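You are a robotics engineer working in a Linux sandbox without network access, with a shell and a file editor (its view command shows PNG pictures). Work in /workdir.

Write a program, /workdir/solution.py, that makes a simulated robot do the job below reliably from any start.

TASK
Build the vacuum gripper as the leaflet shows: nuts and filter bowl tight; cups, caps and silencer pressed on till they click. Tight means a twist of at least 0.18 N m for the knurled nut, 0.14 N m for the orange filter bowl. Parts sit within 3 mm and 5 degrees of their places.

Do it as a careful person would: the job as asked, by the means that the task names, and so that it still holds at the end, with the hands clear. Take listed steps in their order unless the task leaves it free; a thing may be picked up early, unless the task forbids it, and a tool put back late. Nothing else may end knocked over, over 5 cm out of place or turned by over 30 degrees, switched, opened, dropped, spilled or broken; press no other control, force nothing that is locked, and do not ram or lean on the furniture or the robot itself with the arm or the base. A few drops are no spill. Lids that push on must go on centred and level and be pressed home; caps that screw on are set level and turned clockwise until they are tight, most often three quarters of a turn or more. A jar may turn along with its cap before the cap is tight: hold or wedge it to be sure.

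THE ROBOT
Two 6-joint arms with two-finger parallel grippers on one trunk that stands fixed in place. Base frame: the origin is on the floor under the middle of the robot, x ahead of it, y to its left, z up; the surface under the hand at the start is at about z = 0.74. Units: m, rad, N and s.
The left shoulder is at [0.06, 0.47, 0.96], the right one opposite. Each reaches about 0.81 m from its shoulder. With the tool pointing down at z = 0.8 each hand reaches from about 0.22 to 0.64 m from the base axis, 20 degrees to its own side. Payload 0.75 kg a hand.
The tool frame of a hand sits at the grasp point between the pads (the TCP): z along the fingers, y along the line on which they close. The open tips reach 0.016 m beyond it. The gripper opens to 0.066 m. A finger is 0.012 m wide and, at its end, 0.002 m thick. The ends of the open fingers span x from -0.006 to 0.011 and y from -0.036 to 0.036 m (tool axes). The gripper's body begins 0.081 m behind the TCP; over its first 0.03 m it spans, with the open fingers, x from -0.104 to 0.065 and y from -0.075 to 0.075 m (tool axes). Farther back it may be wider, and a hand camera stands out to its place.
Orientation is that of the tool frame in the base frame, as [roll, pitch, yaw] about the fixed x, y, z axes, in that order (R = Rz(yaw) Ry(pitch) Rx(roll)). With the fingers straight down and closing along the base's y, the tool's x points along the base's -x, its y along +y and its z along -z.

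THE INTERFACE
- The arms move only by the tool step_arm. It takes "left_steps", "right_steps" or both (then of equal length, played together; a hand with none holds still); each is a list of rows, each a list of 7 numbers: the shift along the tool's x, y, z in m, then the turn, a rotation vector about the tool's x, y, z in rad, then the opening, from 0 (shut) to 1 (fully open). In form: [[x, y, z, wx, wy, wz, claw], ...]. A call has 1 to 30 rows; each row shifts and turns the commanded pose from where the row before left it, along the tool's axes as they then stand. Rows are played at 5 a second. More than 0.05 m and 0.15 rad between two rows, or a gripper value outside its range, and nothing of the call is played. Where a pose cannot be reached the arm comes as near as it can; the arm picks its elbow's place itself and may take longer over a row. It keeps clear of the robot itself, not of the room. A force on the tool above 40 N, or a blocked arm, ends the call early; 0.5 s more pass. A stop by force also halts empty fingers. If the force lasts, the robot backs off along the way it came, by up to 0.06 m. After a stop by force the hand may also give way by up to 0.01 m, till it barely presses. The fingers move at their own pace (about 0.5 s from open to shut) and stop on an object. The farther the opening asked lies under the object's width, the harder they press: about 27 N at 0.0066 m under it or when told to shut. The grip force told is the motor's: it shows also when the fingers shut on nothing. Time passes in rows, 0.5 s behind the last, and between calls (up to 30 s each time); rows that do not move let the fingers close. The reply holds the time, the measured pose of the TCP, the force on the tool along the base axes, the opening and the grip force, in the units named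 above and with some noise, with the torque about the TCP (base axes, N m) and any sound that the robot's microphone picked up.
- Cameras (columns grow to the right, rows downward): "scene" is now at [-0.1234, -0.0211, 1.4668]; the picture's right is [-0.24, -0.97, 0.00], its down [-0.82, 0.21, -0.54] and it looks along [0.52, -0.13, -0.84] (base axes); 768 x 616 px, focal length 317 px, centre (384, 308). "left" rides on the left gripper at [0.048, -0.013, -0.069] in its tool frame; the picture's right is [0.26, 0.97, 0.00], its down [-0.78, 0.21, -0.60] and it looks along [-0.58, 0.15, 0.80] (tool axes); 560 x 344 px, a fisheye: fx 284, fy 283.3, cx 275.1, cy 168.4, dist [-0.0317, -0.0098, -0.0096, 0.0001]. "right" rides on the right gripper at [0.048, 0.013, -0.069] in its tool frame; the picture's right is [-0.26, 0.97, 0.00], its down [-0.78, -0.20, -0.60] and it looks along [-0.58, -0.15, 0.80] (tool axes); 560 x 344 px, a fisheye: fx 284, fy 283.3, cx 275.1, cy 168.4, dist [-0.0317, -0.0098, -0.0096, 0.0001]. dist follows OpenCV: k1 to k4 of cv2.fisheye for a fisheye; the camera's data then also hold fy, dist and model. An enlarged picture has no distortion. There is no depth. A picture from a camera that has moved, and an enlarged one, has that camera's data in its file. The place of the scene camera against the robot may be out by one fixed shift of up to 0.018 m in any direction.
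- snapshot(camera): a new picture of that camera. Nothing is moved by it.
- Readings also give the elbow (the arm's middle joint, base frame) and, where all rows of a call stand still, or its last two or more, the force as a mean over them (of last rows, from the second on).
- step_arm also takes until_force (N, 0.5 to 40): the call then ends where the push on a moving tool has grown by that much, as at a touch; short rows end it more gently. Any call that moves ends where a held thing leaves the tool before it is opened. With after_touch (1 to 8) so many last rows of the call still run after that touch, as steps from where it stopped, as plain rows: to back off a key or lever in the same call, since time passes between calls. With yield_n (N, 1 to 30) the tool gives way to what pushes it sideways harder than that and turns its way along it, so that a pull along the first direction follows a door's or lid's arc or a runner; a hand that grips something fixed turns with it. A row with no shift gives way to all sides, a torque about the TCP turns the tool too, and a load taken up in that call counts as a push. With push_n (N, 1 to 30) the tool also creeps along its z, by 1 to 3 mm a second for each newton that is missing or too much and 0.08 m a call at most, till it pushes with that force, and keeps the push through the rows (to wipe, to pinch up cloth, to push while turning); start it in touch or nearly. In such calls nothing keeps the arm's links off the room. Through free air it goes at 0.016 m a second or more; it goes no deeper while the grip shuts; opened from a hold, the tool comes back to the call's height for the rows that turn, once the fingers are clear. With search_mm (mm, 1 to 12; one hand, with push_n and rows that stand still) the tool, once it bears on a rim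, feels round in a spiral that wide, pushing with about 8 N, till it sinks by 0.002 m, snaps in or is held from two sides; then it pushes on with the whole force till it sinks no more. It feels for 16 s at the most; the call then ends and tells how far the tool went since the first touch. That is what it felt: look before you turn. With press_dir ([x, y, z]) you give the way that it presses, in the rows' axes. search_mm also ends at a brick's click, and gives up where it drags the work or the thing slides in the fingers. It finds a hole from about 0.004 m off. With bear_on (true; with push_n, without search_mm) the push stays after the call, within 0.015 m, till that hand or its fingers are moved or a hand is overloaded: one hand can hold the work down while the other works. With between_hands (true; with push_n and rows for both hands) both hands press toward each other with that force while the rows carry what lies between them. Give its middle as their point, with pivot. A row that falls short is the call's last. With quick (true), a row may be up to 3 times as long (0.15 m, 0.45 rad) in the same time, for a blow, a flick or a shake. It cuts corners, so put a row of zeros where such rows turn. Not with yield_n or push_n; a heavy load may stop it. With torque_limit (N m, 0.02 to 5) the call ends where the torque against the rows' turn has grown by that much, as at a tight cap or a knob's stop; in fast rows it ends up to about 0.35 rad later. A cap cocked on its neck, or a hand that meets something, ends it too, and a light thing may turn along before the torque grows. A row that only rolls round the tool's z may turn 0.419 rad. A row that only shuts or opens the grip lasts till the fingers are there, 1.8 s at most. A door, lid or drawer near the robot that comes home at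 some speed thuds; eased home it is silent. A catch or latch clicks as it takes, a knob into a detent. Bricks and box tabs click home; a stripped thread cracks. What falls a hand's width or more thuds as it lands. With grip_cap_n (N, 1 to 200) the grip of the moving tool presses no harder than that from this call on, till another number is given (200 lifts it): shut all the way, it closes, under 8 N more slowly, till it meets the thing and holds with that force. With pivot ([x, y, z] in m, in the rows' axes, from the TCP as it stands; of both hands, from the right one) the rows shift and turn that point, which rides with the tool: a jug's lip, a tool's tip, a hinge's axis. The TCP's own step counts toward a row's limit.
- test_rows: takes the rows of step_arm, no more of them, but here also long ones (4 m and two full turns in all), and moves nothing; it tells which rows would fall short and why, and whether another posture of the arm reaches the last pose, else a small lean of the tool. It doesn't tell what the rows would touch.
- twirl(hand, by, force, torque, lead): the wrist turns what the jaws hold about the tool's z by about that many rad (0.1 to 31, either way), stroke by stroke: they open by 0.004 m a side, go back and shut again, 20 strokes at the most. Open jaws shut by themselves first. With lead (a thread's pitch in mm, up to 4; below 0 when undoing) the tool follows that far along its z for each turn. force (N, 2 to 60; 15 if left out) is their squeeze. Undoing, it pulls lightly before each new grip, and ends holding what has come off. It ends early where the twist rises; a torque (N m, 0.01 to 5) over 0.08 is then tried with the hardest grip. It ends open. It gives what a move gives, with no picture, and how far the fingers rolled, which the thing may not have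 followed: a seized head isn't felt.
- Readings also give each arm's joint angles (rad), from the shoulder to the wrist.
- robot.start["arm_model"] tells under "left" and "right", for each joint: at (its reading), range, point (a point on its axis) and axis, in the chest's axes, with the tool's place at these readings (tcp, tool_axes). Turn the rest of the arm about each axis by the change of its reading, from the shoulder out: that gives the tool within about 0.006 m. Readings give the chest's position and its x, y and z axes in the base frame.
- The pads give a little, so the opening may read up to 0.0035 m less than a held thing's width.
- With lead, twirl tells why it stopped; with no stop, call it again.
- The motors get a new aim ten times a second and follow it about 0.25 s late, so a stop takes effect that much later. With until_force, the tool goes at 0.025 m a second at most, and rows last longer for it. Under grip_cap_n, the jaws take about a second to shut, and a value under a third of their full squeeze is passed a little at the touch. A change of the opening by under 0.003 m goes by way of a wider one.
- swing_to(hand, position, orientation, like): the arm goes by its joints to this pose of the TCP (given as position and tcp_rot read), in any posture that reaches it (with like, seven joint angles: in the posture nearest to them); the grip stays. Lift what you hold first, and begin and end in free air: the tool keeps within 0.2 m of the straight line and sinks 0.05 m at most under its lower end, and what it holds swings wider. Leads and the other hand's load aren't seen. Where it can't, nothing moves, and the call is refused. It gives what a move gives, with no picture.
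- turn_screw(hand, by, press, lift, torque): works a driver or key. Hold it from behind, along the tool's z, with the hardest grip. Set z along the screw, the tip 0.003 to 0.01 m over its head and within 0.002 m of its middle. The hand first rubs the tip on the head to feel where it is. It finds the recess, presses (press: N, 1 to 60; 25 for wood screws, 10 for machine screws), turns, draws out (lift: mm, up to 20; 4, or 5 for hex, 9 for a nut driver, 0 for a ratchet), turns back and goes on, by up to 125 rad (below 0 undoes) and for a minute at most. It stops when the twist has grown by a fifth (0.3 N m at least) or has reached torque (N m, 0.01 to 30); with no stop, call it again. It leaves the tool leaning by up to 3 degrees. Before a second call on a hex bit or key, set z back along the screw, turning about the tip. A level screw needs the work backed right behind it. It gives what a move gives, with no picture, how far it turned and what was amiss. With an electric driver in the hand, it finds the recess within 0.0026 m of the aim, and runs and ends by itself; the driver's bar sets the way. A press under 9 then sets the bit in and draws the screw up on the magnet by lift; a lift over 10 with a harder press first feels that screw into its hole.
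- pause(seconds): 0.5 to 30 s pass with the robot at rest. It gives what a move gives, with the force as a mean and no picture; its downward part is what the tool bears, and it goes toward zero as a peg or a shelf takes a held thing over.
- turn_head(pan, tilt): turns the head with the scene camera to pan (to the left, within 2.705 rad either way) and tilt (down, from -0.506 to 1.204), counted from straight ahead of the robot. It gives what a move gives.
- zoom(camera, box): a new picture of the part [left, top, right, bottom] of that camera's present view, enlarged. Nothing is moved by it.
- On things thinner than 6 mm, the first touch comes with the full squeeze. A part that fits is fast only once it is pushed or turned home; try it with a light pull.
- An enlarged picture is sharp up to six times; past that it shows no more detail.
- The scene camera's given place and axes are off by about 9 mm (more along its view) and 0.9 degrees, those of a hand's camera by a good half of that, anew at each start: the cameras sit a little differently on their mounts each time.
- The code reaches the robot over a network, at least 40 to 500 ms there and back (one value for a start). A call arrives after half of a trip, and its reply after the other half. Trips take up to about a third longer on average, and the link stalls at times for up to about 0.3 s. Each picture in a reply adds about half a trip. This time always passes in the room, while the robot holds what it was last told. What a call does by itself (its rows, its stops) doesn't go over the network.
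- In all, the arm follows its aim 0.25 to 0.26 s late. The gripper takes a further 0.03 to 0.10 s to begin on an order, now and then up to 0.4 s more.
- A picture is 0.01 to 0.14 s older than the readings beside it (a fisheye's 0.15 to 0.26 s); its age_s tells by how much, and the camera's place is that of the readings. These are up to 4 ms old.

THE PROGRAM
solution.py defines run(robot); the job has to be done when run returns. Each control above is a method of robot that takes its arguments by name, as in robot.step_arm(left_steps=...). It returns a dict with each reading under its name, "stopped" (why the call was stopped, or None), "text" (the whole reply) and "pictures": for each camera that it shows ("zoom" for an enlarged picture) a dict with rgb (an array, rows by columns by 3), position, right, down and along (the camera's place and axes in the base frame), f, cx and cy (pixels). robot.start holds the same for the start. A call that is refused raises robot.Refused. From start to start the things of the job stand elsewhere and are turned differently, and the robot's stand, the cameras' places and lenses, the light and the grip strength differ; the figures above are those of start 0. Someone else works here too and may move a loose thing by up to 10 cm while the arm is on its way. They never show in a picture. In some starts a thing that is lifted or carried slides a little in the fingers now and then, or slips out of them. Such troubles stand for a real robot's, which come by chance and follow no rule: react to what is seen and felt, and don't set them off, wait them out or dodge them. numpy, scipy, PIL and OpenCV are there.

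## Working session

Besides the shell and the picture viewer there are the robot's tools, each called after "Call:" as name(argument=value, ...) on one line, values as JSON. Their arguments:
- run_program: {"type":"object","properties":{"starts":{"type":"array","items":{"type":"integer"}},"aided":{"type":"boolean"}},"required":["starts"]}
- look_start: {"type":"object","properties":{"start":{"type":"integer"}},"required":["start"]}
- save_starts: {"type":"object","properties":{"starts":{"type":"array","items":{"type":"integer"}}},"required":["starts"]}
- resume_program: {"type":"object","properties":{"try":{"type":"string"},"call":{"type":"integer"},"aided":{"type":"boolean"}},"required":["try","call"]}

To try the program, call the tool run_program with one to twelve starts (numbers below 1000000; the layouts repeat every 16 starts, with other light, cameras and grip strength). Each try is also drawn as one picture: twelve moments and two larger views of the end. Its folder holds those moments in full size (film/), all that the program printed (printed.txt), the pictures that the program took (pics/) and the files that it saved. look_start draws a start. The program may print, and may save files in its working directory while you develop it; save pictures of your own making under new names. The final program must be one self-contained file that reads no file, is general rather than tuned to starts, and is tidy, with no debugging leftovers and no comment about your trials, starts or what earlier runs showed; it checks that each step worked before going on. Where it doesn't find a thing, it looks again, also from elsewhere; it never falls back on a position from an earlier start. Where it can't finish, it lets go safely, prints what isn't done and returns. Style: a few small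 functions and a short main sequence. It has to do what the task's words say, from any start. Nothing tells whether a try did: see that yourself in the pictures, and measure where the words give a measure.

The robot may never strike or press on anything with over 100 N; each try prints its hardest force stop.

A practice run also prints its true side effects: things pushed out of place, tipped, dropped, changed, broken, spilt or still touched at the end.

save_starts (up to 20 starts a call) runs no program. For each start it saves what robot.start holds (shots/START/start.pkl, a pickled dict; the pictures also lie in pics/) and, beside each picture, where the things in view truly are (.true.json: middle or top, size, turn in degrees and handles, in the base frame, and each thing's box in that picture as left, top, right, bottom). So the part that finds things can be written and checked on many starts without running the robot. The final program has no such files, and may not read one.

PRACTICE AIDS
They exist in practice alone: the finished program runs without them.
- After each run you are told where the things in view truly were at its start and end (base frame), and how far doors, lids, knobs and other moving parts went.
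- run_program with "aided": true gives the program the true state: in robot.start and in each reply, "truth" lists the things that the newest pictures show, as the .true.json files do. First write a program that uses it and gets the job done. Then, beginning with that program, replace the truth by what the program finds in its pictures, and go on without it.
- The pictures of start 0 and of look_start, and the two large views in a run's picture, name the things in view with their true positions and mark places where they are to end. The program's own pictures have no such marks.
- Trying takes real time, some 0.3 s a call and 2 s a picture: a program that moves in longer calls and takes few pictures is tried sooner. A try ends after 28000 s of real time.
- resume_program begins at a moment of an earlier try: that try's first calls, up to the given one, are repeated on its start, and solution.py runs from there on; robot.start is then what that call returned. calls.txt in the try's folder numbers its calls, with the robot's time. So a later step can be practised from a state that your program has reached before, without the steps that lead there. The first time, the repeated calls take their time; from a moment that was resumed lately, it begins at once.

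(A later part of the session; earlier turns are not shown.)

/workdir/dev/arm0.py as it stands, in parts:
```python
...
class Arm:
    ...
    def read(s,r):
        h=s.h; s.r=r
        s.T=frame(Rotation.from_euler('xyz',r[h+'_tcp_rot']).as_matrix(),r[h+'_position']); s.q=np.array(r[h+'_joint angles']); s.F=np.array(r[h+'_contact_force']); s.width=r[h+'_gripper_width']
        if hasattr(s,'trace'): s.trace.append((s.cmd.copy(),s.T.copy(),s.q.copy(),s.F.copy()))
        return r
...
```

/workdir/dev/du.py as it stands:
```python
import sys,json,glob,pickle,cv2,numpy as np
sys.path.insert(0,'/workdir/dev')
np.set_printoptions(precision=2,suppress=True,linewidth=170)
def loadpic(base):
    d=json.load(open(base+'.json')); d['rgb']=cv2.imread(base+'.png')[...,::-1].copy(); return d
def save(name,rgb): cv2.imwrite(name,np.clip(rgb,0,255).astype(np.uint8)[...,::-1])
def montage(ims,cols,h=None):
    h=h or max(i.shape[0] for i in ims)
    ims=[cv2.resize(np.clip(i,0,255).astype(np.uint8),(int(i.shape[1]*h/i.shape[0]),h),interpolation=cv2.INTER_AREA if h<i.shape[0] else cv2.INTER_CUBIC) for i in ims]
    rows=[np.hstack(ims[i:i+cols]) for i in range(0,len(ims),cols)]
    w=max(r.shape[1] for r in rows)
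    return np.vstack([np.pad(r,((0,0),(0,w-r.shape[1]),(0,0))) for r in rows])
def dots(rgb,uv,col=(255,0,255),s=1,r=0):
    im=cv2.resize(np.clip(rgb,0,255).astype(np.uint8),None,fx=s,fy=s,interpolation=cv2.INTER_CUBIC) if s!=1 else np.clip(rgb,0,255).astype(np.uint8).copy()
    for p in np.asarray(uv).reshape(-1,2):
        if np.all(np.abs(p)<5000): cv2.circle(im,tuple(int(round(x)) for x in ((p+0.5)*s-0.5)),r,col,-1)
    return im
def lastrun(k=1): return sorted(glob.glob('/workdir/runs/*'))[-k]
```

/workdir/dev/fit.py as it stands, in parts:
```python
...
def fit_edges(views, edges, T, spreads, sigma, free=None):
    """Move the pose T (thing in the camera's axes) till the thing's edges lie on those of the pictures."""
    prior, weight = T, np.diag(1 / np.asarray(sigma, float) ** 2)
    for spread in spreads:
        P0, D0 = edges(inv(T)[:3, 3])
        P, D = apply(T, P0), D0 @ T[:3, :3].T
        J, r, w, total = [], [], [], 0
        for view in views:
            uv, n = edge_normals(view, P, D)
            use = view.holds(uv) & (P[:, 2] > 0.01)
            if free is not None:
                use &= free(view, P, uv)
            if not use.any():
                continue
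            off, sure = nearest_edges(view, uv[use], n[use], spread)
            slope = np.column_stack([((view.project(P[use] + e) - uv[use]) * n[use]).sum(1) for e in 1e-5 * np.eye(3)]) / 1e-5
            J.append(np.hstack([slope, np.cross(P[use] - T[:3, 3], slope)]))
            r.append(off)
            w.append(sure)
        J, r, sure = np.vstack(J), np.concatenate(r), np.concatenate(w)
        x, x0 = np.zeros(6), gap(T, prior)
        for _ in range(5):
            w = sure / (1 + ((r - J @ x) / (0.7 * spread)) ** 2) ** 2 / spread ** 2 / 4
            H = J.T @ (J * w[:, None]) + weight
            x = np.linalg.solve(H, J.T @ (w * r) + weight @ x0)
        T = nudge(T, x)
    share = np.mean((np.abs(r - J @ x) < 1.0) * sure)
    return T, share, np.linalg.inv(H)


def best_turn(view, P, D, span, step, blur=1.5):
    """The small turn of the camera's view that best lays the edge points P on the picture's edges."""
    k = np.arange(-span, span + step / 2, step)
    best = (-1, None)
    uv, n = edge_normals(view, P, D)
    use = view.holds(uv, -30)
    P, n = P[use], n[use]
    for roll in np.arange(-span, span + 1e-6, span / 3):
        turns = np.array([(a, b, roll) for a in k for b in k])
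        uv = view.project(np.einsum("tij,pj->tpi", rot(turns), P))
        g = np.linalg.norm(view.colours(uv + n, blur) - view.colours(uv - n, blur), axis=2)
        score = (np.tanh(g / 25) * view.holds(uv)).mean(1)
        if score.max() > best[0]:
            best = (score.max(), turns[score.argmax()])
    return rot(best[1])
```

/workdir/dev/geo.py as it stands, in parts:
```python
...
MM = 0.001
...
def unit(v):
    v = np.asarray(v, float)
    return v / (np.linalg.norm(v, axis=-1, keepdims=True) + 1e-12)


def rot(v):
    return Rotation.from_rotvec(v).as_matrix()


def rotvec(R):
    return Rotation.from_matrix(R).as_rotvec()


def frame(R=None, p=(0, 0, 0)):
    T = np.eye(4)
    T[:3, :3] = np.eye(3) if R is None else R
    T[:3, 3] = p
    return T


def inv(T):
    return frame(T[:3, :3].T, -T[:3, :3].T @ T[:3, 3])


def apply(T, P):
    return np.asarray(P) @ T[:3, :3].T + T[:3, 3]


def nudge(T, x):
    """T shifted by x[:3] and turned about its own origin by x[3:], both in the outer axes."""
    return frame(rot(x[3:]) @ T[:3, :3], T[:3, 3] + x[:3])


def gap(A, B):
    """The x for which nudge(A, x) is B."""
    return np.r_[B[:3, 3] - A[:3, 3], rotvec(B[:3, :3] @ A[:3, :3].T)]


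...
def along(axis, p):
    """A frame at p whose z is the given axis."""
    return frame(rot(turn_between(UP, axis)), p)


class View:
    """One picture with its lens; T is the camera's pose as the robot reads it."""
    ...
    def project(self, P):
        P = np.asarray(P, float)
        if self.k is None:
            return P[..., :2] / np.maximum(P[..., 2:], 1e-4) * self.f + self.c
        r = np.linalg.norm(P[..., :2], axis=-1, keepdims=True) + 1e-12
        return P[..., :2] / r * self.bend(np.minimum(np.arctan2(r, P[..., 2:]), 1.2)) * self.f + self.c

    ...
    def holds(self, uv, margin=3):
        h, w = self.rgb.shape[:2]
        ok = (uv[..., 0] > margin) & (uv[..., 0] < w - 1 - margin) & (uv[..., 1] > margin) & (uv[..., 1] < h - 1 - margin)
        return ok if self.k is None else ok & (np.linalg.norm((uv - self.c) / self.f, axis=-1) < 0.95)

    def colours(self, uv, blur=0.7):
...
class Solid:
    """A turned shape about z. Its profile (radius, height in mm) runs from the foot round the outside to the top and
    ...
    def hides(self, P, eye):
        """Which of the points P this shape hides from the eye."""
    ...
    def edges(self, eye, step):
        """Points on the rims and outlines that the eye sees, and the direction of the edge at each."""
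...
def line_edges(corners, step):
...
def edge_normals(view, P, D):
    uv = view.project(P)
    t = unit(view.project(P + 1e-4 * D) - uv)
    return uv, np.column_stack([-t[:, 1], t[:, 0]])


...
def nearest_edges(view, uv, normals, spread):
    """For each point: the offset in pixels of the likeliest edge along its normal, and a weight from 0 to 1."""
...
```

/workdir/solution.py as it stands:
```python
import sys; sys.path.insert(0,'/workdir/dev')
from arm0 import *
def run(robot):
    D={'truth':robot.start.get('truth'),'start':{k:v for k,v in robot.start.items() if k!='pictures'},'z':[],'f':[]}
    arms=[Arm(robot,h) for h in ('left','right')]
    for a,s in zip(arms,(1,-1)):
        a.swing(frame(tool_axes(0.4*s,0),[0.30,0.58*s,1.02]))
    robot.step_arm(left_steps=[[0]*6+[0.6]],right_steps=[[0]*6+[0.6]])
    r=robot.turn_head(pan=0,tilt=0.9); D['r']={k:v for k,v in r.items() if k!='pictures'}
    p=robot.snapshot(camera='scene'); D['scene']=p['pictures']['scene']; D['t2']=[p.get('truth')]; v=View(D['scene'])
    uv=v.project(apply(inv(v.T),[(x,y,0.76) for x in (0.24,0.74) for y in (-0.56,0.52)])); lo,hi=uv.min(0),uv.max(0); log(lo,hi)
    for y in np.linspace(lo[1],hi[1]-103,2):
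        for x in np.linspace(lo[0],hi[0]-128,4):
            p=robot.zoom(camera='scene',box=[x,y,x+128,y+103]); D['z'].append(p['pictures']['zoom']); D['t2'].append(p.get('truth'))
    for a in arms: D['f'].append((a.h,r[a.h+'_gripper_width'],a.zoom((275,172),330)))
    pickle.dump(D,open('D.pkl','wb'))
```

View /tmp/a.png

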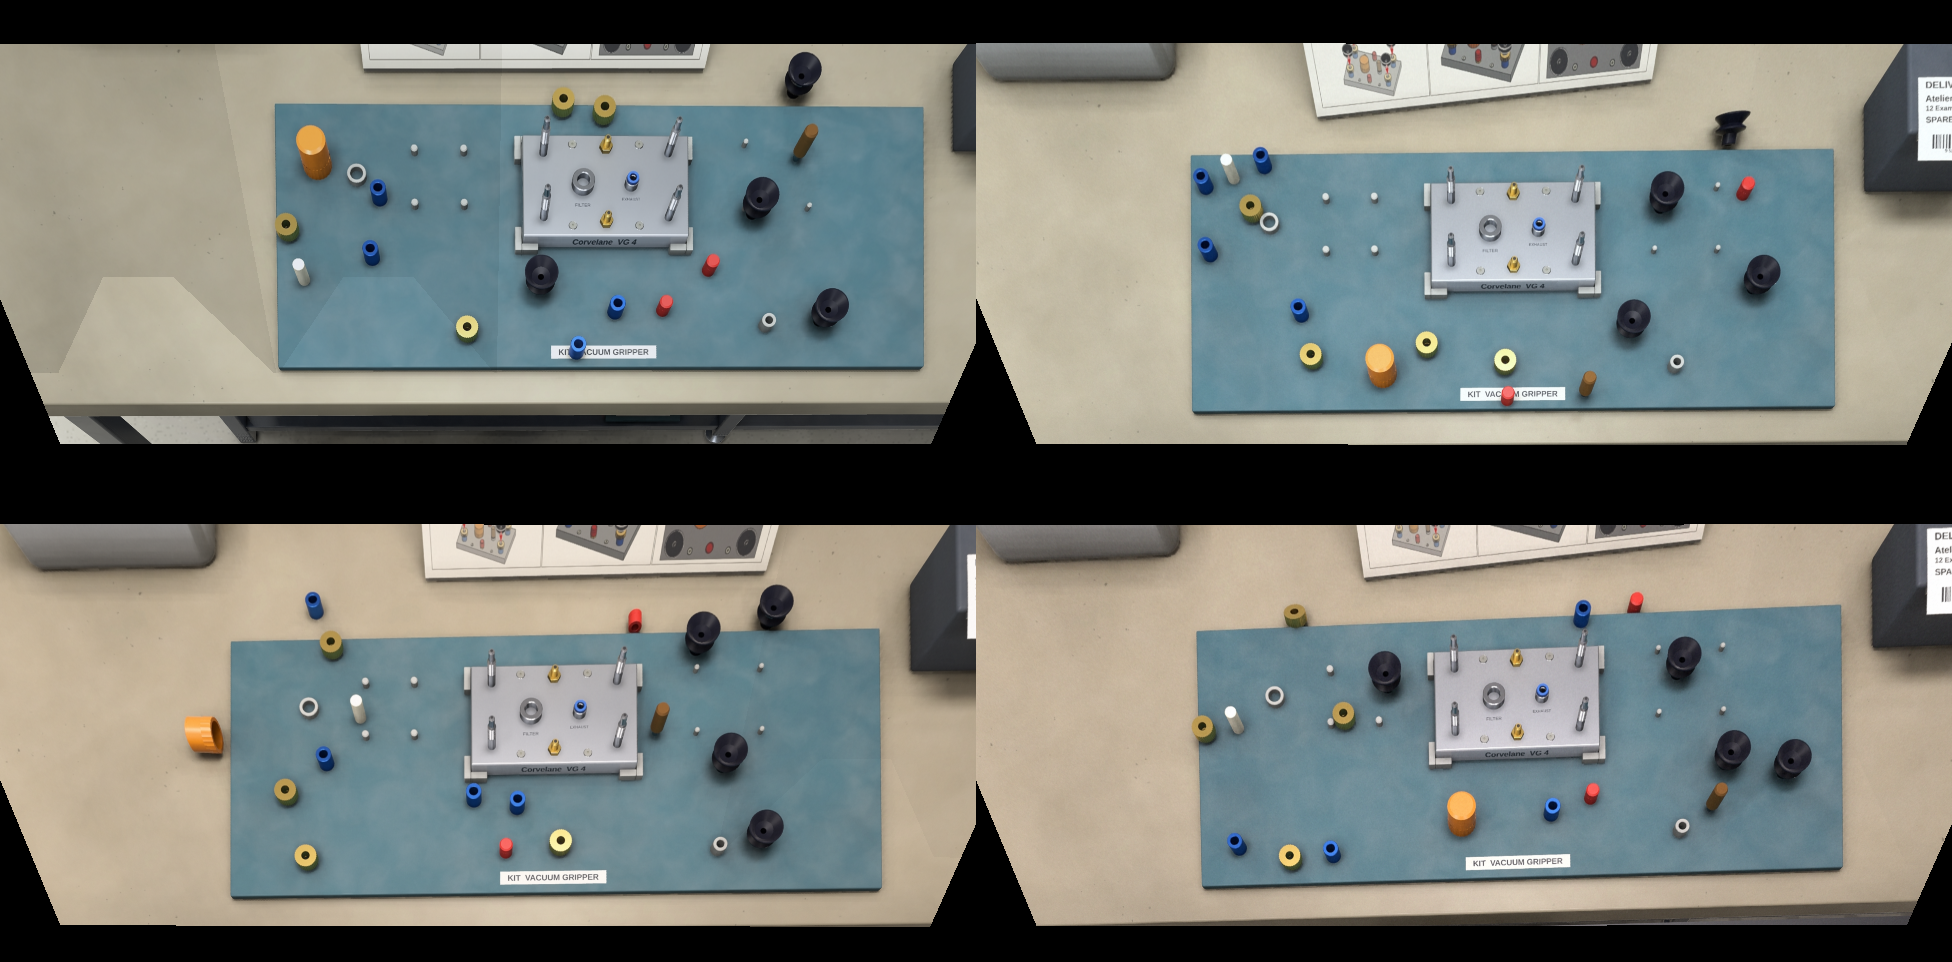

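```bash
cd /workdir
cat > dev/model.py <<'E'
from geo import *

# ---------------------------------------------------------------- the things, in mm

PLATE_TOP, MAT_TOP, TABLE_TOP = 0.764, 0.748, 0.740
STUDS = [(x, y) for y in (38, -38) for x in (-75, 75)]
NIPPLES = [(0, 44), (0, -44)]
FILTER, EXHAUST = (-28, 0), (30, 0)

STUD = Solid([(0, 0.2), (4.83, 0.2), (4.83, 14.57), (4.95, 14.57), (4.95, 28.07), (3.5, 29.85), (3.5, 38.36), (2.4, 40),
              (1.6, 40), (0, 40)], faint=(2,))
SCREW = Solid([(0, 0), (5.35, 0), (4.3, 0.55), (0, 0.55)])
NIPPLE = Solid([(0, 0), (6.5, 0), (6.5, 1.4), (6.5, 2.8), (6.5, 4.2), (4.2, 4.2), (4.2, 11.37), (3, 12.92), (1.86, 12.92),
                (0, 12.92)], faint=(1, 2, 3, 4, 5))
BOSS = Solid([(0, 0.2), (13.5, 0.2), (13.5, 7.1), (12.7, 7.92), (8.26, 7.92), (7.45, 7.1), (7.45, 0.3), (0, 0.3)])
PORT = Solid([(0, 0.2), (8, 0.2), (8, 7.27), (7, 7.75), (7, 10.4), (4.26, 10.5), (3.7, 9.5), (3.7, 3), (0, 3)], faint=(6, 7))
FITTINGS = [(solid, np.array([x, y, 0]) * MM) for solid, places in (
    (STUD, STUDS), (SCREW, [(x, y) for x in (-40, 40) for y in (-48, 48)]), (NIPPLE, NIPPLES), (BOSS, [FILTER]),
    (PORT, [EXHAUST])) for x, y in places]
PLATE_HALF = np.array([99.28, 59.08]) * MM
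FINGER_OUTLINE = np.array([(-15.54, 2.79, -15), (-4.84, -0.28, 15.8), (4.84, -0.13, 16.2), (4.84, 1.4, 16.29),
                           (9.09, 11.08, -5)]) * MM


def plate_edges(eye, step, solids=FITTINGS):
    corners = np.array([(-1, -1), (1, -1), (1, 1), (-1, 1), (-1, -1)]) * PLATE_HALF
    found = [line_edges(np.column_stack([corners, np.full(5, -0.9 * MM)]), 3 * step)]
    for solid, p in solids:
        P, D = solid.edges(eye - p, step)
        found.append((P + p, D))
    P, D = (np.vstack(x) for x in zip(*found))
    seen = np.ones(len(P), bool)
    for solid, p in solids:
        if solid.high > 3 * MM:
            seen &= ~solid.hides(P - p, eye - p)
    return P[seen], D[seen]


def finger_edges(width):
    """The outline of both fingertips, running so that each edge's normal in a picture points out of the finger."""
    P, D = line_edges(FINGER_OUTLINE + [0, width / 2, 0], 0.7 * MM)
    return np.vstack([P, P * [1, -1, 1]]), np.vstack([-D, D * [1, -1, 1]])
E
cat > dev/sight.py <<'E'
from model import *

# ---------------------------------------------------------------- fitting shapes to pictures


def fit_edges(views, edges, T, spreads, sigma, free=None):
    """Move the pose T (thing in the camera's axes) till the thing's edges lie on those of the pictures.

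    Gives the pose, the share of edge points that found their edge, and the pose's covariance."""
    prior, weight = T, np.linalg.inv(sigma) if np.ndim(sigma) == 2 else np.diag(1 / np.asarray(sigma, float) ** 2)
    for spread in spreads:
        P, D = edges(inv(T)[:3, 3])
        P, D = apply(T, P), D @ T[:3, :3].T
        open_to_view = (P[:, 2] > 0.01) & (True if free is None else free(P))
        J, r, sure = [], [], []
        for view in views:
            uv, n = edge_normals(view, P, D)
            use = view.holds(uv) & open_to_view
            if use.sum() > 3:
                off, weights = nearest_edges(view, uv[use], n[use], spread)
                slope = np.column_stack([((view.project(P[use] + e) - uv[use]) * n[use]).sum(1) for e in 1e-5 * np.eye(3)]) / 1e-5
                J.append(np.hstack([slope, np.cross(P[use] - T[:3, 3], slope)]))
                r.append(off)
                sure.append(weights)
        if not J:
            return prior, 0.0, np.linalg.inv(weight)
        J, r, sure = np.vstack(J), np.concatenate(r), np.concatenate(sure)
        x, x0 = np.zeros(6), gap(T, prior)
        for _ in range(5):
            w = sure / (1 + ((r - J @ x) / (0.7 * spread)) ** 2) ** 2 / spread ** 2 / 4
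            H = J.T @ (J * w[:, None]) + weight
            x = np.linalg.solve(H, J.T @ (w * r) + weight @ x0)
        T = nudge(T, x)
    return T, np.mean((np.abs(r - J @ x) < spreads[-1]) * sure), np.linalg.inv(H)


def best_move(view, P, D, moves, blur):
    """Of the given moves (4 x 4 each), the one that best lays the edge points P on the picture's edges."""
    uv, n = edge_normals(view, P, D)
    use = view.holds(uv, -30)
    uv = view.project(np.einsum("tij,pj->tpi", moves[:, :3, :3], P[use]) + moves[:, None, :3, 3])
    step = np.linalg.norm(view.colours(uv + n[use], blur) - view.colours(uv - n[use], blur), axis=2)
    return moves[(np.tanh(step / 25) * view.holds(uv)).sum(1).argmax()]


def grid(*axes):
    return np.stack(np.meshgrid(*axes, indexing="ij"), -1).reshape(-1, len(axes))


def steps(span, step):
    return step * np.arange(-round(span / step), round(span / step) + 1)


def frames(turns=None, shifts=None):
    T = np.tile(np.eye(4), (len(shifts if turns is None else turns), 1, 1))
    if turns is not None:
        T[:, :3, :3] = rot(turns)
    if shifts is not None:
        T[:, :3, 3] = shifts
    return T


def fit_fingers(view, width, mount):
    """The camera's true pose in the frame of the fingers, from their dark tips in its picture."""
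    P, D = finger_edges(width)
    T = inv(mount)
    shifts = grid(*[steps(0.016, 0.0016)] * 3)
    _, n = edge_normals(view, apply(T, P[::3]), D[::3] @ T[:3, :3].T)
    uv = view.project(apply(T, P[::3]) + shifts[:, None])
    outside, inside = (view.colours(uv + side * 4 * n, 2.0).max(2) + 10 for side in (1, -1))
    T = nudge(T, np.r_[shifts[np.tanh(np.log(outside / inside)).mean(1).argmax()], 0, 0, 0])
    T, share, _ = fit_edges([view], lambda eye: (P, D), T, [5, 4, 3, 2, 1.5, 1, 1], [0.005] * 3 + [0.008] * 3)
    return inv(T), share


def top_view(views, eye, z, xs, ys):
    """The level plane at height z as the views show it, over the grid xs by ys."""
    P = apply(inv(eye), grid(xs, ys, [z]))
    picture, nearest = np.zeros((len(P), 3), np.float32), np.full(len(P), np.inf)
    for view in views:
        uv = view.project(P)
        off_centre = np.abs(uv / view.rgb.shape[1::-1] - 0.5).max(1)
        use = view.holds(uv) & (off_centre < nearest)
        if use.any():
            picture[use], nearest[use] = view.colours(uv[use]), off_centre[use]
    return picture.reshape(len(xs), len(ys), 3)


def find_plate(views):
    """The plate's pose in the scene camera's axes: a grey oblong on the blue-green mat, refined on its edges."""
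    eye, cell = views[0].T, 0.002
    xs, ys = np.arange(0.2, 0.8, cell), np.arange(-0.6, 0.6, cell)
    rgb = top_view(views, eye, PLATE_TOP, xs, ys)
    teal = (rgb[..., 2] - rgb[..., 0]) / (rgb.sum(2) + 30)
    found = []
    for yaw in steps(0.6, 0.05) - np.pi / 2:
        local = np.abs(grid(steps(0.14, cell), steps(0.14, cell)) @ rot([0, 0, yaw])[:2, :2])
        out = (local - PLATE_HALF).max(1).reshape(141, 141)
        inner, ring = (out < 0) & (out > -0.02), (out > 0) & (out < 0.025)
        score = cv2.filter2D(teal, -1, ring / ring.sum() - inner / inner.sum())
        i, j = np.unravel_index(score.argmax(), score.shape)
        found.append((score.max(), yaw, xs[i], ys[j]))
    _, yaw, x, y = max(found)
    T = frame(rot([0, 0, yaw]), [x, y, PLATE_TOP])
    guesses = [inv(eye) @ nudge(T, [dx, 0, dz, 0, 0, 0]) for dx, dz in ((0, 0), (0.004, 0), (-0.006, 0.012), (0.014, -0.012))]
    fits = [fit_edges(views, lambda e: plate_edges(e, 0.002), guess, [8, 6, 4, 3, 2, 1.5, 1, 1], [0.015] * 3 + [0.015] * 3)
            for guess in guesses]
    return max(fits, key=lambda fit: fit[1])[:2]
E
cat > /tmp/t.py <<'E'
import sys,time; sys.path.insert(0,'/workdir/dev')
from du import *
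from sight import *
ims=[]
for s in (0,1,2,6,10,12):
    D=pickle.load(open(f'/workdir/runs/009_start{s}/D.pkl','rb')); V=[View(z) for z in D['z']]
    t=time.time(); T,sh=find_plate(V); W=V[0].T@T; print(s,round(time.time()-t,1),sh,W[:3,3]*1000,np.degrees(Rotation.from_matrix(W[:3,:3]).as_euler('xyz')))
    for h,w,z in D['f']:
        r=D['r']; v=View(z); M=inv(frame(Rotation.from_euler('xyz',r[h+'_tcp_rot']).as_matrix(),r[h+'_position']))@v.T
        t=time.time(); K,sh=fit_fingers(v,w,M); print('  ',h,w,round(time.time()-t,1),round(sh,2),gap(M,K)*1000)
        ims.append(dots(v.rgb,v.project(apply(inv(K),finger_edges(w)[0])),(255,0,0),r=1))
save('/tmp/a.png',montage(ims,4,420))
E
python3 /tmp/t.py
```

```text
0 0.7 0.026684323 [538.35 278.87 781.54] [  0.07   0.03 -72.93]
   left 0.04 0.1 1.0 [ 0.   -1.03  0.15  0.81 -4.23 -3.73]
   right 0.04 0.1 0.99 [ 5.98  4.57 -7.86 -1.09 -4.13 -0.2 ]
1 0.6 0.17432727 [697.27  42.53 753.74] [ -0.13   0.61 -87.73]
   left 0.04 0.1 1.0 [-1.89  1.11 -0.94 -3.47 -2.91 -2.35]
   right 0.04 0.1 0.95 [-11.07  -5.78  12.24   4.67  -3.62  -1.52]
2 0.6 0.8618626 [468.55 -91.52 768.73] [ -0.1   -0.68 -90.72]
   left 0.0399 0.1 1.0 [ 2.52 -3.05 -6.67 -0.92 -3.39  1.34]
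   right 0.0399 0.1 0.99 [-3.    5.84  1.49  5.   -1.05 -4.32]
6 0.7 0.84549224 [492.34 -68.76 777.71] [  0.03  -0.25 -89.68]
   left 0.0402 0.1 1.0 [-8.41  5.71  4.13 -0.3  -3.12 -0.93]
   right 0.0402 0.1 0.97 [-2.23 -4.37  1.02 -1.14 -2.29  0.01]
10 0.6 0.048043244 [ 498.99 -595.63  761.7 ] [ -0.01  -0.34 -89.54]
   left 0.04 0.1 1.0 [-3.53 -0.12  4.86  6.29 -2.64 -6.91]
   right 0.04 0.1 0.97 [-4.46 -1.85 -0.84  1.68 -3.11  4.65]
12 0.5 0.11615737 [ 683.78 -261.83  768.55] [  0.44   0.23 -87.43]
   left 0.0399 0.1 1.0 [ 1.47  1.58 -0.54  1.81 -1.51 -4.56]
   right 0.0399 0.1 0.99 [-5.85 -0.86  2.06 -0.27 -1.67  4.89]
```

View /tmp/a.png

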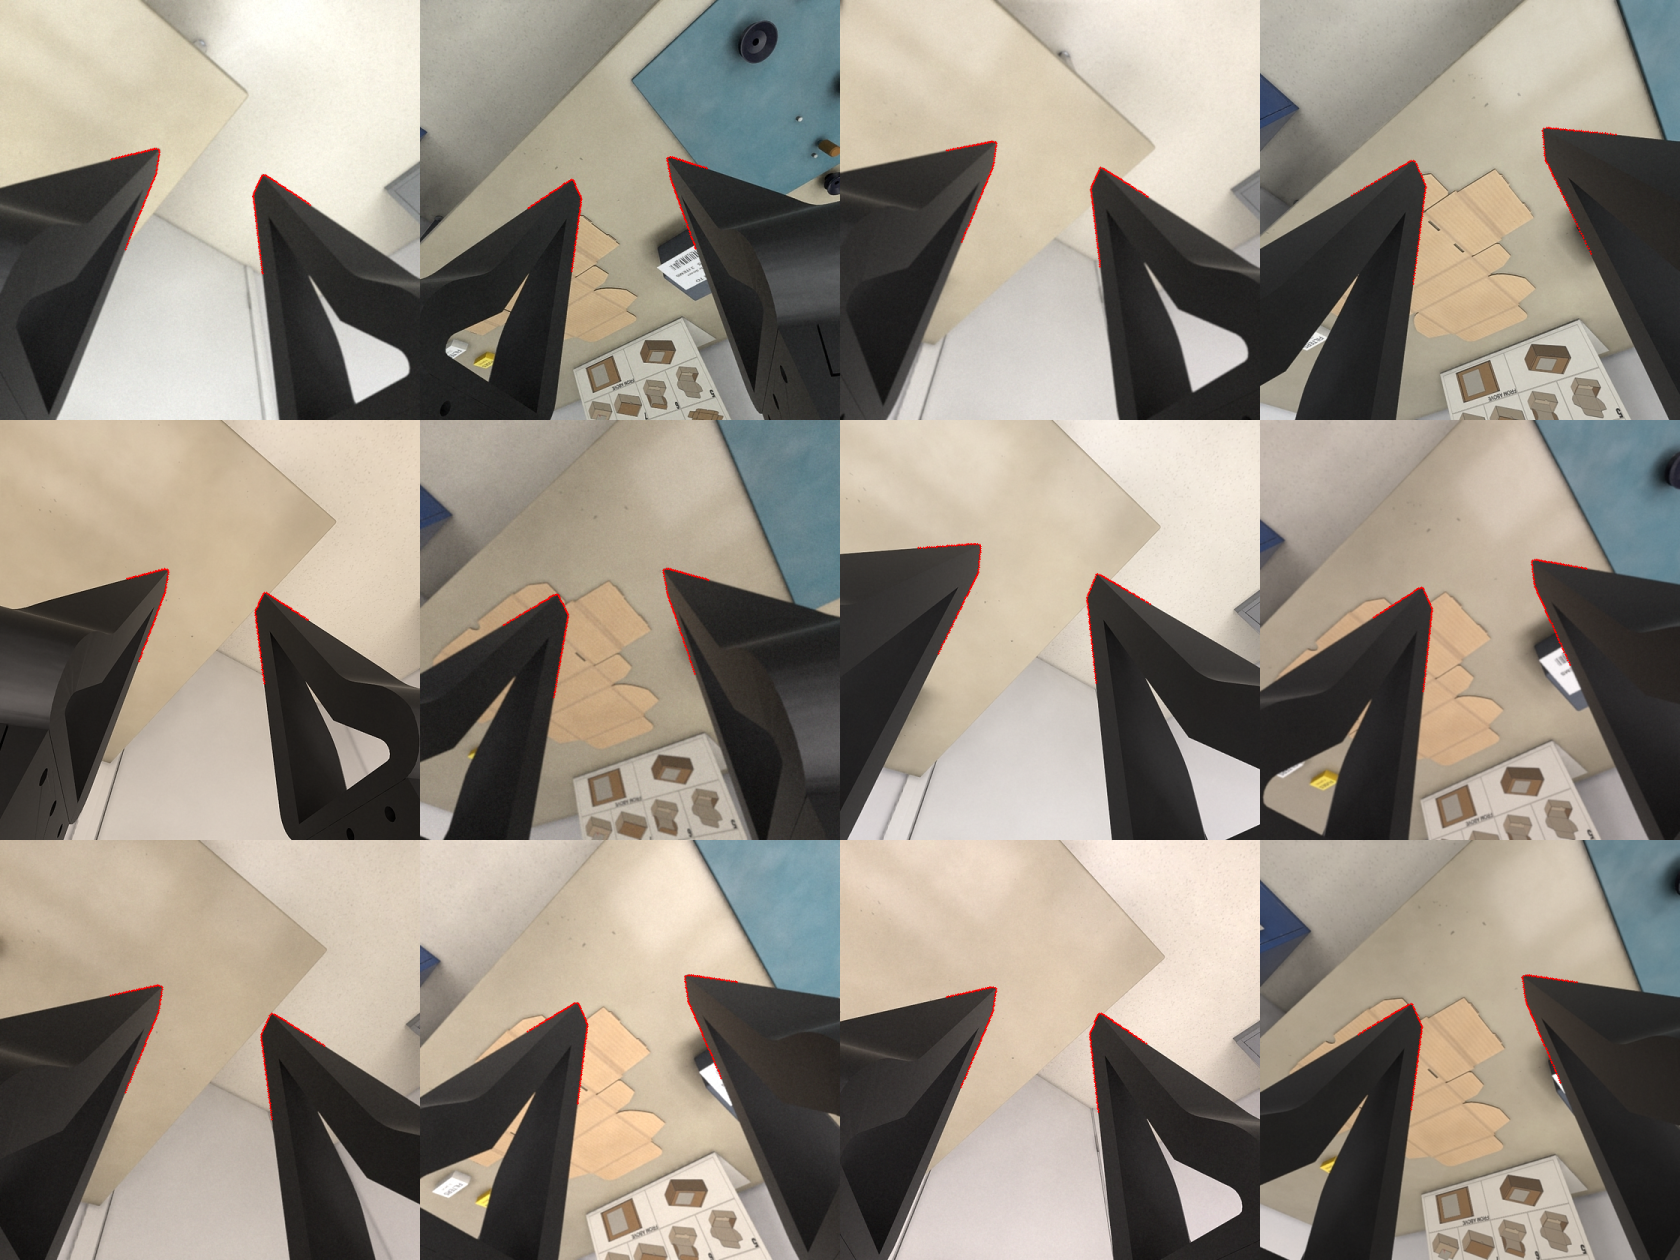

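```bash
cd /workdir; python3 - <<'E'
s=open('dev/sight.py').read()
s=s.replace("""    teal = (rgb[..., 2] - rgb[..., 0]) / (rgb.sum(2) + 30)
""","""    teal = (rgb[..., 1] + rgb[..., 2] - 2 * rgb[..., 0]) / (rgb.sum(2) + 30)
    teal = np.float32(teal > 0.6 * np.percentile(teal, 85))
""").replace("grid(*[steps(0.016, 0.0016)] * 3)","grid(*[steps(0.02, 0.0018)] * 3)")
open('dev/sight.py','w').write(s)
E
python3 /tmp/t.py | grep -v '^  '
cat > dev/arm.py <<'E'
from sight import *

# ---------------------------------------------------------------- the arms

JOINTS = [0, 1, 3, 4, 5, 6]
FRICTION = np.array([3, 17, 7, 4, 4, 4]) * 1e-3
RUN_UP = np.array([0.015, -0.04, -0.03, 0.02, 0.03, 0.02])


def tool_axes(heading, tilt, roll=0.0):
    """Fingers down, then tipped forward by `tilt` toward `heading`; the camera is on the side of the shoulder."""
    return rot([0, 0, heading]) @ rot([0, -tilt, 0]) @ np.diag([-1.0, 1.0, -1.0]) @ rot([0, 0, roll])


class Chain:
    """An arm's joints as the robot describes them."""

    def __init__(self, model, chest):
        self.at, self.range = np.array(model["at"])[JOINTS], np.array(model["range"])[JOINTS]
        self.points, self.axes = np.array(model["point"])[JOINTS] + chest, unit(np.array(model["axis"])[JOINTS])
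        self.tool = frame(Rotation.from_matrix(np.transpose(model["tool_axes"])).as_matrix(), np.add(model["tcp"], chest))

    def pose(self, q, slopes=False):
        T, points, axes = np.eye(4), [], []
        for R, p, axis in zip(rot(self.axes * (q - self.at)[:, None]), self.points, self.axes):
            points.append(apply(T, p))
            axes.append(T[:3, :3] @ axis)
            T = T @ frame(R, p - R @ p)
        T = T @ self.tool
        return (T, np.hstack([np.cross(axes, T[:3, 3] - points), axes]).T) if slopes else T

    def joints(self, T, q):
        q = np.array(q, float)
        for _ in range(40):
            now, J = self.pose(q, True)
            miss = gap(now, T)
            if np.abs(miss).max() < 1e-6:
                break
            q += np.clip(np.linalg.solve(J.T @ J + 1e-6 * np.eye(6), J.T @ miss), -0.3, 0.3)
            q[2] = max(q[2], 0.3)
        return q


class Arm:
    """One arm with its camera. Poses are those of the real fingers in the bench's frame: the arm learns how they
    differ from its readings (a shift of its foot, an offset in each joint, a shift of the hand) from the plate."""

    def __init__(self, robot, side, plate):
        self.robot, self.side, self.centre = robot, side, frame(None, plate[:3, 3])
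        self.chain = Chain(robot.start["arm_model"][side], robot.start["chest position"])
        self.errors = np.r_[np.zeros(12), 0.0027, np.zeros(5)]
        self.doubt = np.diag(np.r_[0.02, 0.02, 0.008, 0.005, 0.005, 0.02, 0.01, 0.01, 0.01, 0.04, 0.04, 0.03,
                                   [0.002] * 3, [0.008] * 3] ** 2)
        self.q = np.array(robot.start[side + "_joint angles"])[JOINTS]
        self.aim = self.slack = None
        self.note(robot.start)
        self.aim, self.slack, self.opening = self.q.copy(), np.zeros(6), 0.066
        self.mount = inv(self.hand_at(self.q)) @ self.chain.pose(self.q) @ inv(self.reading) @ View(robot.start["pictures"][side]).T

    def note(self, reply):
        self.reply, before = reply, self.q
        self.reading = frame(Rotation.from_euler("xyz", reply[self.side + "_tcp_rot"]).as_matrix(), reply[self.side + "_position"])
        self.q = self.chain.joints(self.reading, np.array(reply[self.side + "_joint angles"])[JOINTS])
        self.width = reply[self.side + "_gripper_width"]
        self.force = np.array(reply[self.side + "_contact_force"])
        if self.aim is not None:
            lag, moved = self.aim - self.q, np.abs(self.q - before) > 0.003
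            self.slack = np.where(moved, lag - np.sign(self.q - before) * FRICTION, np.clip(self.slack, lag - FRICTION, lag + FRICTION))
        return reply

    def foot(self, errors):
        return nudge(self.centre, errors[:6]) @ inv(self.centre)

    def hand_at(self, q, errors=None):
        errors = self.errors if errors is None else errors
        return self.foot(errors) @ self.chain.pose(q + errors[6:12]) @ nudge(np.eye(4), errors[12:])

    def joints_for(self, hand, near=None):
        tool = inv(self.foot(self.errors)) @ hand @ inv(nudge(np.eye(4), self.errors[12:]))
        return self.chain.joints(tool, self.q if near is None else near) - self.errors[6:12]

    @property
    def hand(self):
        return self.hand_at(self.q)

    @property
    def eye(self):
        return self.hand @ self.mount

    @property
    def shoulder(self):
        return apply(self.foot(self.errors), self.chain.points[1])

    def heading(self, p):
        return np.arctan2(*(p[:2] - self.shoulder[:2])[::-1])

    def learn(self, plate, seen, doubt):
        """Take in that the camera sees the plate at the pose `seen`, with that covariance."""
        def miss(errors):
            return gap(inv(self.hand_at(self.q, errors) @ self.mount) @ plate, seen)

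        self.doubt += np.diag(np.r_[3e-4, 3e-4, 1e-4, 0, 0, 1e-3, [4e-4] * 3, [1.5e-3] * 3, np.zeros(6)] ** 2)
        noise = doubt + np.diag(np.r_[[1.5e-4] * 3, [1.5e-3] * 3] ** 2)
        errors = self.errors
        for _ in range(3):
            left = miss(errors)
            J = np.column_stack([left - miss(errors + e) for e in 1e-5 * np.eye(18)]) / 1e-5
            gain = self.doubt @ J.T @ np.linalg.inv(J @ self.doubt @ J.T + noise)
            errors = self.errors + gain @ (left + J @ (errors - self.errors))
        self.errors, self.doubt = errors, self.doubt - gain @ J @ self.doubt

    def swing(self, hand):
        q = self.joints_for(hand, [self.heading(hand[:3, 3]), 0.3, 1.2, 0, 1.4, 0])
        T = self.chain.pose(q)
        self.aim = q
        self.note(self.robot.swing_to(hand=self.side, position=T[:3, 3].tolist(), like=np.insert(q, 2, 0).tolist(),
                                      orientation=Rotation.from_matrix(T[:3, :3]).as_euler("xyz").tolist()))

    def play(self, aims, pace=0.2, **options):
        """Send the motors through these joint aims, on straight lines; a repeated aim is a row at rest."""
        rows, T = [], self.chain.pose(self.aim)
        for q in aims:
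            start, way = T, gap(T, self.chain.pose(q))
            n = int(max(np.linalg.norm(way[:3]) / (0.2 * pace), np.linalg.norm(way[3:]) / 0.14)) + 1
            for i in range(1, n + 1):
                row = inv(T) @ nudge(start, way * i / n)
                rows.append([*row[:3, 3].tolist(), *rotvec(row[:3, :3]).tolist(), float(np.clip(self.opening / 0.066, 0, 1))])
                T = T @ row
        for i in range(0, len(rows), 30):
            reply = self.robot.step_arm(**{self.side + "_steps": rows[i:i + 30]}, **options)
        self.aim = aims[-1]
        return self.note(reply)

    def aim_for(self, q, start=None):
        """The aim that brings the joints to q against their sag and friction."""
        way = q - (self.q if start is None else start)
        return q + self.slack + FRICTION * np.clip(way / 0.002, -1, 1)

    def move(self, *hands, **options):
        aims, q = [], self.q
        for hand in hands:
            q, before = self.joints_for(hand, q), q
            aims.append(self.aim_for(q, before))
        return self.play(aims, **options)

    def miss(self, hand):
        return gap(self.hand, hand)

    def grip(self, opening, **options):
        self.opening = opening
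        return self.play([self.aim], **options)

    def snapshot(self):
        return View(self.robot.snapshot(camera=self.side)["pictures"][self.side])

    def zoom(self, middle, size):
        u, v = np.clip(middle, size / 2, np.array([560, 344]) - size / 2)
        box = [float(x) for x in (u - size / 2, v - size / 2, u + size / 2, v + size / 2)]
        return View(self.robot.zoom(camera=self.side, box=box)["pictures"]["zoom"])
E
python3 - <<'E'
import pickle
st=pickle.load(open('/workdir/shots/13/start.pkl','rb')); print(st.keys())
E
```

```text
0 0.7 0.8565126 [ 540.49 -150.28  785.43] [  0.64   0.77 -89.43]
1 0.7 0.83673424 [522.18 -39.37 776.59] [ -0.43  -0.94 -89.48]
2 0.7 0.86252576 [468.55 -91.52 768.73] [ -0.1   -0.68 -90.72]
6 0.8 0.8468234 [492.3  -68.76 777.75] [  0.03  -0.25 -89.68]
10 0.9 0.33907342 [486.48 -88.62 765.98] [  0.6   -0.01 -89.92]
12 0.8 0.8464882 [510.08 -73.17 776.74] [  0.78  -1.4  -89.11]
dict_keys(['stopped', 'text', 'clock', 'left_position', 'left_tcp_rot', 'left_contact_force', 'left_ft_torque', 'left_gripper_width', 'left_finger_force', 'left_joint angles', 'left_elbow', 'right_position', 'right_tcp_rot', 'right_contact_force', 'right_ft_torque', 'right_gripper_width', 'right_finger_force', 'right_joint angles', 'right_elbow', 'chest position', 'chest axes', 'head pan, tilt', 'pictures', 'arm_model'])
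```

```bash
cd /workdir; python3 - <<'E'
s=open('dev/sight.py').read()
i=s.index("    _, yaw, x, y = max(found)")
s=s[:i]+'''    _, yaw, x, y = max(found)
    return inv(eye) @ frame(rot([0, 0, yaw]), [x, y, PLATE_TOP])


def seek_plate(views, T, solids, turn, depth):
    """Fit the plate from a guess T that may be off by the angle `turn`, as the camera sees it, and by `depth`."""
    view, ray, distance = views[0], unit(T[:3, 3]), np.linalg.norm(T[:3, 3])
    pixel, fits = distance / view.f[0], []
    across = steps(turn, 3 / view.f[0])
    moves = frames(grid(across, across, steps(max(turn, 0.03), 0.035)) @ along(ray, 0)[:3, :3].T)
    for shift in (0, -depth, depth):
        guess = nudge(T, np.r_[shift * ray, 0, 0, 0])
        P, D = plate_edges(inv(guess)[:3, 3], 6 * pixel, solids)
        guess = best_move(view, apply(guess, P), D @ guess[:3, :3].T, moves, 1.5) @ guess
        fits.append(fit_edges(views, lambda eye: plate_edges(eye, 3 * pixel, solids), guess,
                              [8, 8, 6, 6, 4, 4, 3, 2, 1.5, 1, 1], [0.02] * 3 + [max(0.015, turn / 2)] * 3))
        if fits[-1][1] > 0.6:
            break
    return max(fits, key=lambda fit: fit[1])
'''
s=s.replace("The plate's pose in the scene camera's axes: a grey oblong on the blue-green mat, refined on its edges.","Roughly, the plate's pose in the scene camera's axes: a grey oblong on the blue-green mat.")
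s=s.replace('''def frames(turns=None, shifts=None):
    T = np.tile(np.eye(4), (len(shifts if turns is None else turns), 1, 1))
    if turns is not None:
        T[:, :3, :3] = rot(turns)
    if shifts is not None:
        T[:, :3, 3] = shifts
    return T
''','''def frames(turns):
    T = np.tile(np.eye(4), (len(turns), 1, 1))
    T[:, :3, :3] = rot(turns)
    return T
''')
open('dev/sight.py','w').write(s)
E
cat > /tmp/t.py <<'E'
import sys,time; sys.path.insert(0,'/workdir/dev')
from du import *
from sight import *
for s in (0,1,2,6,10,12):
    D=pickle.load(open(f'/workdir/runs/009_start{s}/D.pkl','rb')); V=[View(z) for z in D['z']]
    t=time.time(); T=find_plate(V); V.sort(key=lambda v:np.abs(v.project(T[:3,3])-[384,308]).max()); T,sh,_=seek_plate(V[:3],T,FITTINGS,0.015,0.025); W=V[0].T@T; print(s,round(time.time()-t,1),sh,W[:3,3]*1000,np.degrees(Rotation.from_matrix(W[:3,:3]).as_euler('xyz')))
D=pickle.load(open('/workdir/runs/005_start13/D.pkl','rb'))
print(D['views'][0].keys())
E
python3 /tmp/t.py; sed -n 1,40p runs/005_start13/solution.py
```

```text
0 0.8 0.87034833 [ 540.63 -150.3   785.28] [  0.65   0.79 -89.43]
1 0.8 0.8495192 [522.13 -39.36 776.64] [ -0.44  -0.94 -89.47]
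2 0.8 0.87083846 [468.61 -91.53 768.65] [ -0.09  -0.67 -90.73]
6 0.8 0.8462667 [492.27 -68.75 777.79] [  0.02  -0.25 -89.68]
10 0.8 0.8343412 [484.97 -88.45 783.82] [ -0.44  -0.98 -89.83]
12 0.7 0.86322033 [510.02 -73.17 776.81] [  0.77  -1.42 -89.11]
dict_keys(['h', 'pic', 'r', 'cmd', 'Tc', 'share', 'zooms'])
import sys; sys.path.insert(0,'/workdir/dev')
from arm0 import *
def run(robot):
    A={h:Arm(robot,h) for h in ('left','right')}
    out=dict(truth=robot.start['truth'],model=robot.start['arm_model'],scene=[],views=[],close=[],fingers=[],parts=[])
    park={h:frame(tool_axes(0,0),[0.33,a.shoulder[1],1.0]) for h,a in A.items()}
    for h,a in A.items(): a.swing(park[h])
    robot.turn_head(pan=0.0,tilt=0.9)
    v=View(robot.snapshot(camera='scene')['pictures']['scene'])
    for p,s in (((0.51,-0.01,0.76),100),((0.48,0.2,0.76),200),((0.48,-0.22,0.76),200)):
        u=v.project(apply(inv(v.T),p)); out['scene'].append(robot.zoom(camera='scene',box=[u[0]-s/2,u[1]-s*.4,u[0]+s/2,u[1]+s*.4])['pictures']['zoom'])
    Tp=frame(rot([0,0,np.radians(-90)]),[0.505,-0.012,0.764])
    rng=np.random.default_rng(0)
    for h,a in A.items():
        sg=1 if h=='left' else -1
        a.go(frame(tool_axes(a.heading([0.42,0.08*sg]),0.2),[0.42,0.08*sg,0.93]),hold=1)
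        E=np.eye(4)
        for i in range(26):
            for _ in range(10000):
                p=np.array([rng.uniform(0.30,0.56),sg*rng.uniform(-0.12,0.25),rng.uniform(0.87,1.0) if i<16 else 0.855]); tilt=rng.uniform(-0.2,0.8) if i<16 else rng.uniform(0.1,0.55)
                hd=a.heading(p); T=frame(tool_axes(hd+rng.uniform(-.7,.7),tilt,rng.uniform(-.6,.6)),p)
                w=p-0.2*T[:3,2]
                cam=apply(T,[0.048,-0.013*sg,-0.069]); look=T[:3,:3]@unit([-0.50,0.15*sg,0.85])
                d=Tp[:3,3]-cam
                if np.linalg.norm(w-a.shoulder)<0.58 and unit(d)@look>0.93 and (i<16 or np.linalg.norm(d)<0.18): break
            a.go(T,hold=2)
            pic=a.snap(); v=View(pic)
            Tc,share,C=locate(v,inv(E@v.T)@Tp)
            x=gap(v.T,Tp@inv(Tc)); log(h,i,a.T[:3,3],x[:3]*1000,np.degrees(x[3:]),round(share,2))
            rec=dict(h=h,pic=pic,r=a.r,cmd=a.cmd,Tc=Tc,share=share,zooms=[])
            if share>0.5: E=Tp@inv(Tc)@inv(v.T)
            if i>=16 and share>0.45:
                c=[]
                for s,p in FITTINGS:
                    P=apply(Tc,np.array(p)*MM+s.middle); uv=v.project(P)
                    if v.holds(uv,30) and s is not SCREW and uv[1]<200: c.append((np.linalg.norm(P),uv,s))
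                for dist,uv,s in sorted(c,key=lambda t:t[0])[:3]: rec['zooms'].append(a.zoom(uv,max(60,2.6*s.reach/dist*284)))
            out['views'].append(rec)
        a.go(frame(tool_axes(a.heading([0.5,0.0]),1.0),[0.5,0.0,1.0]),hold=2)
        for c in (1.0,0.6,0.3,0.0):
```

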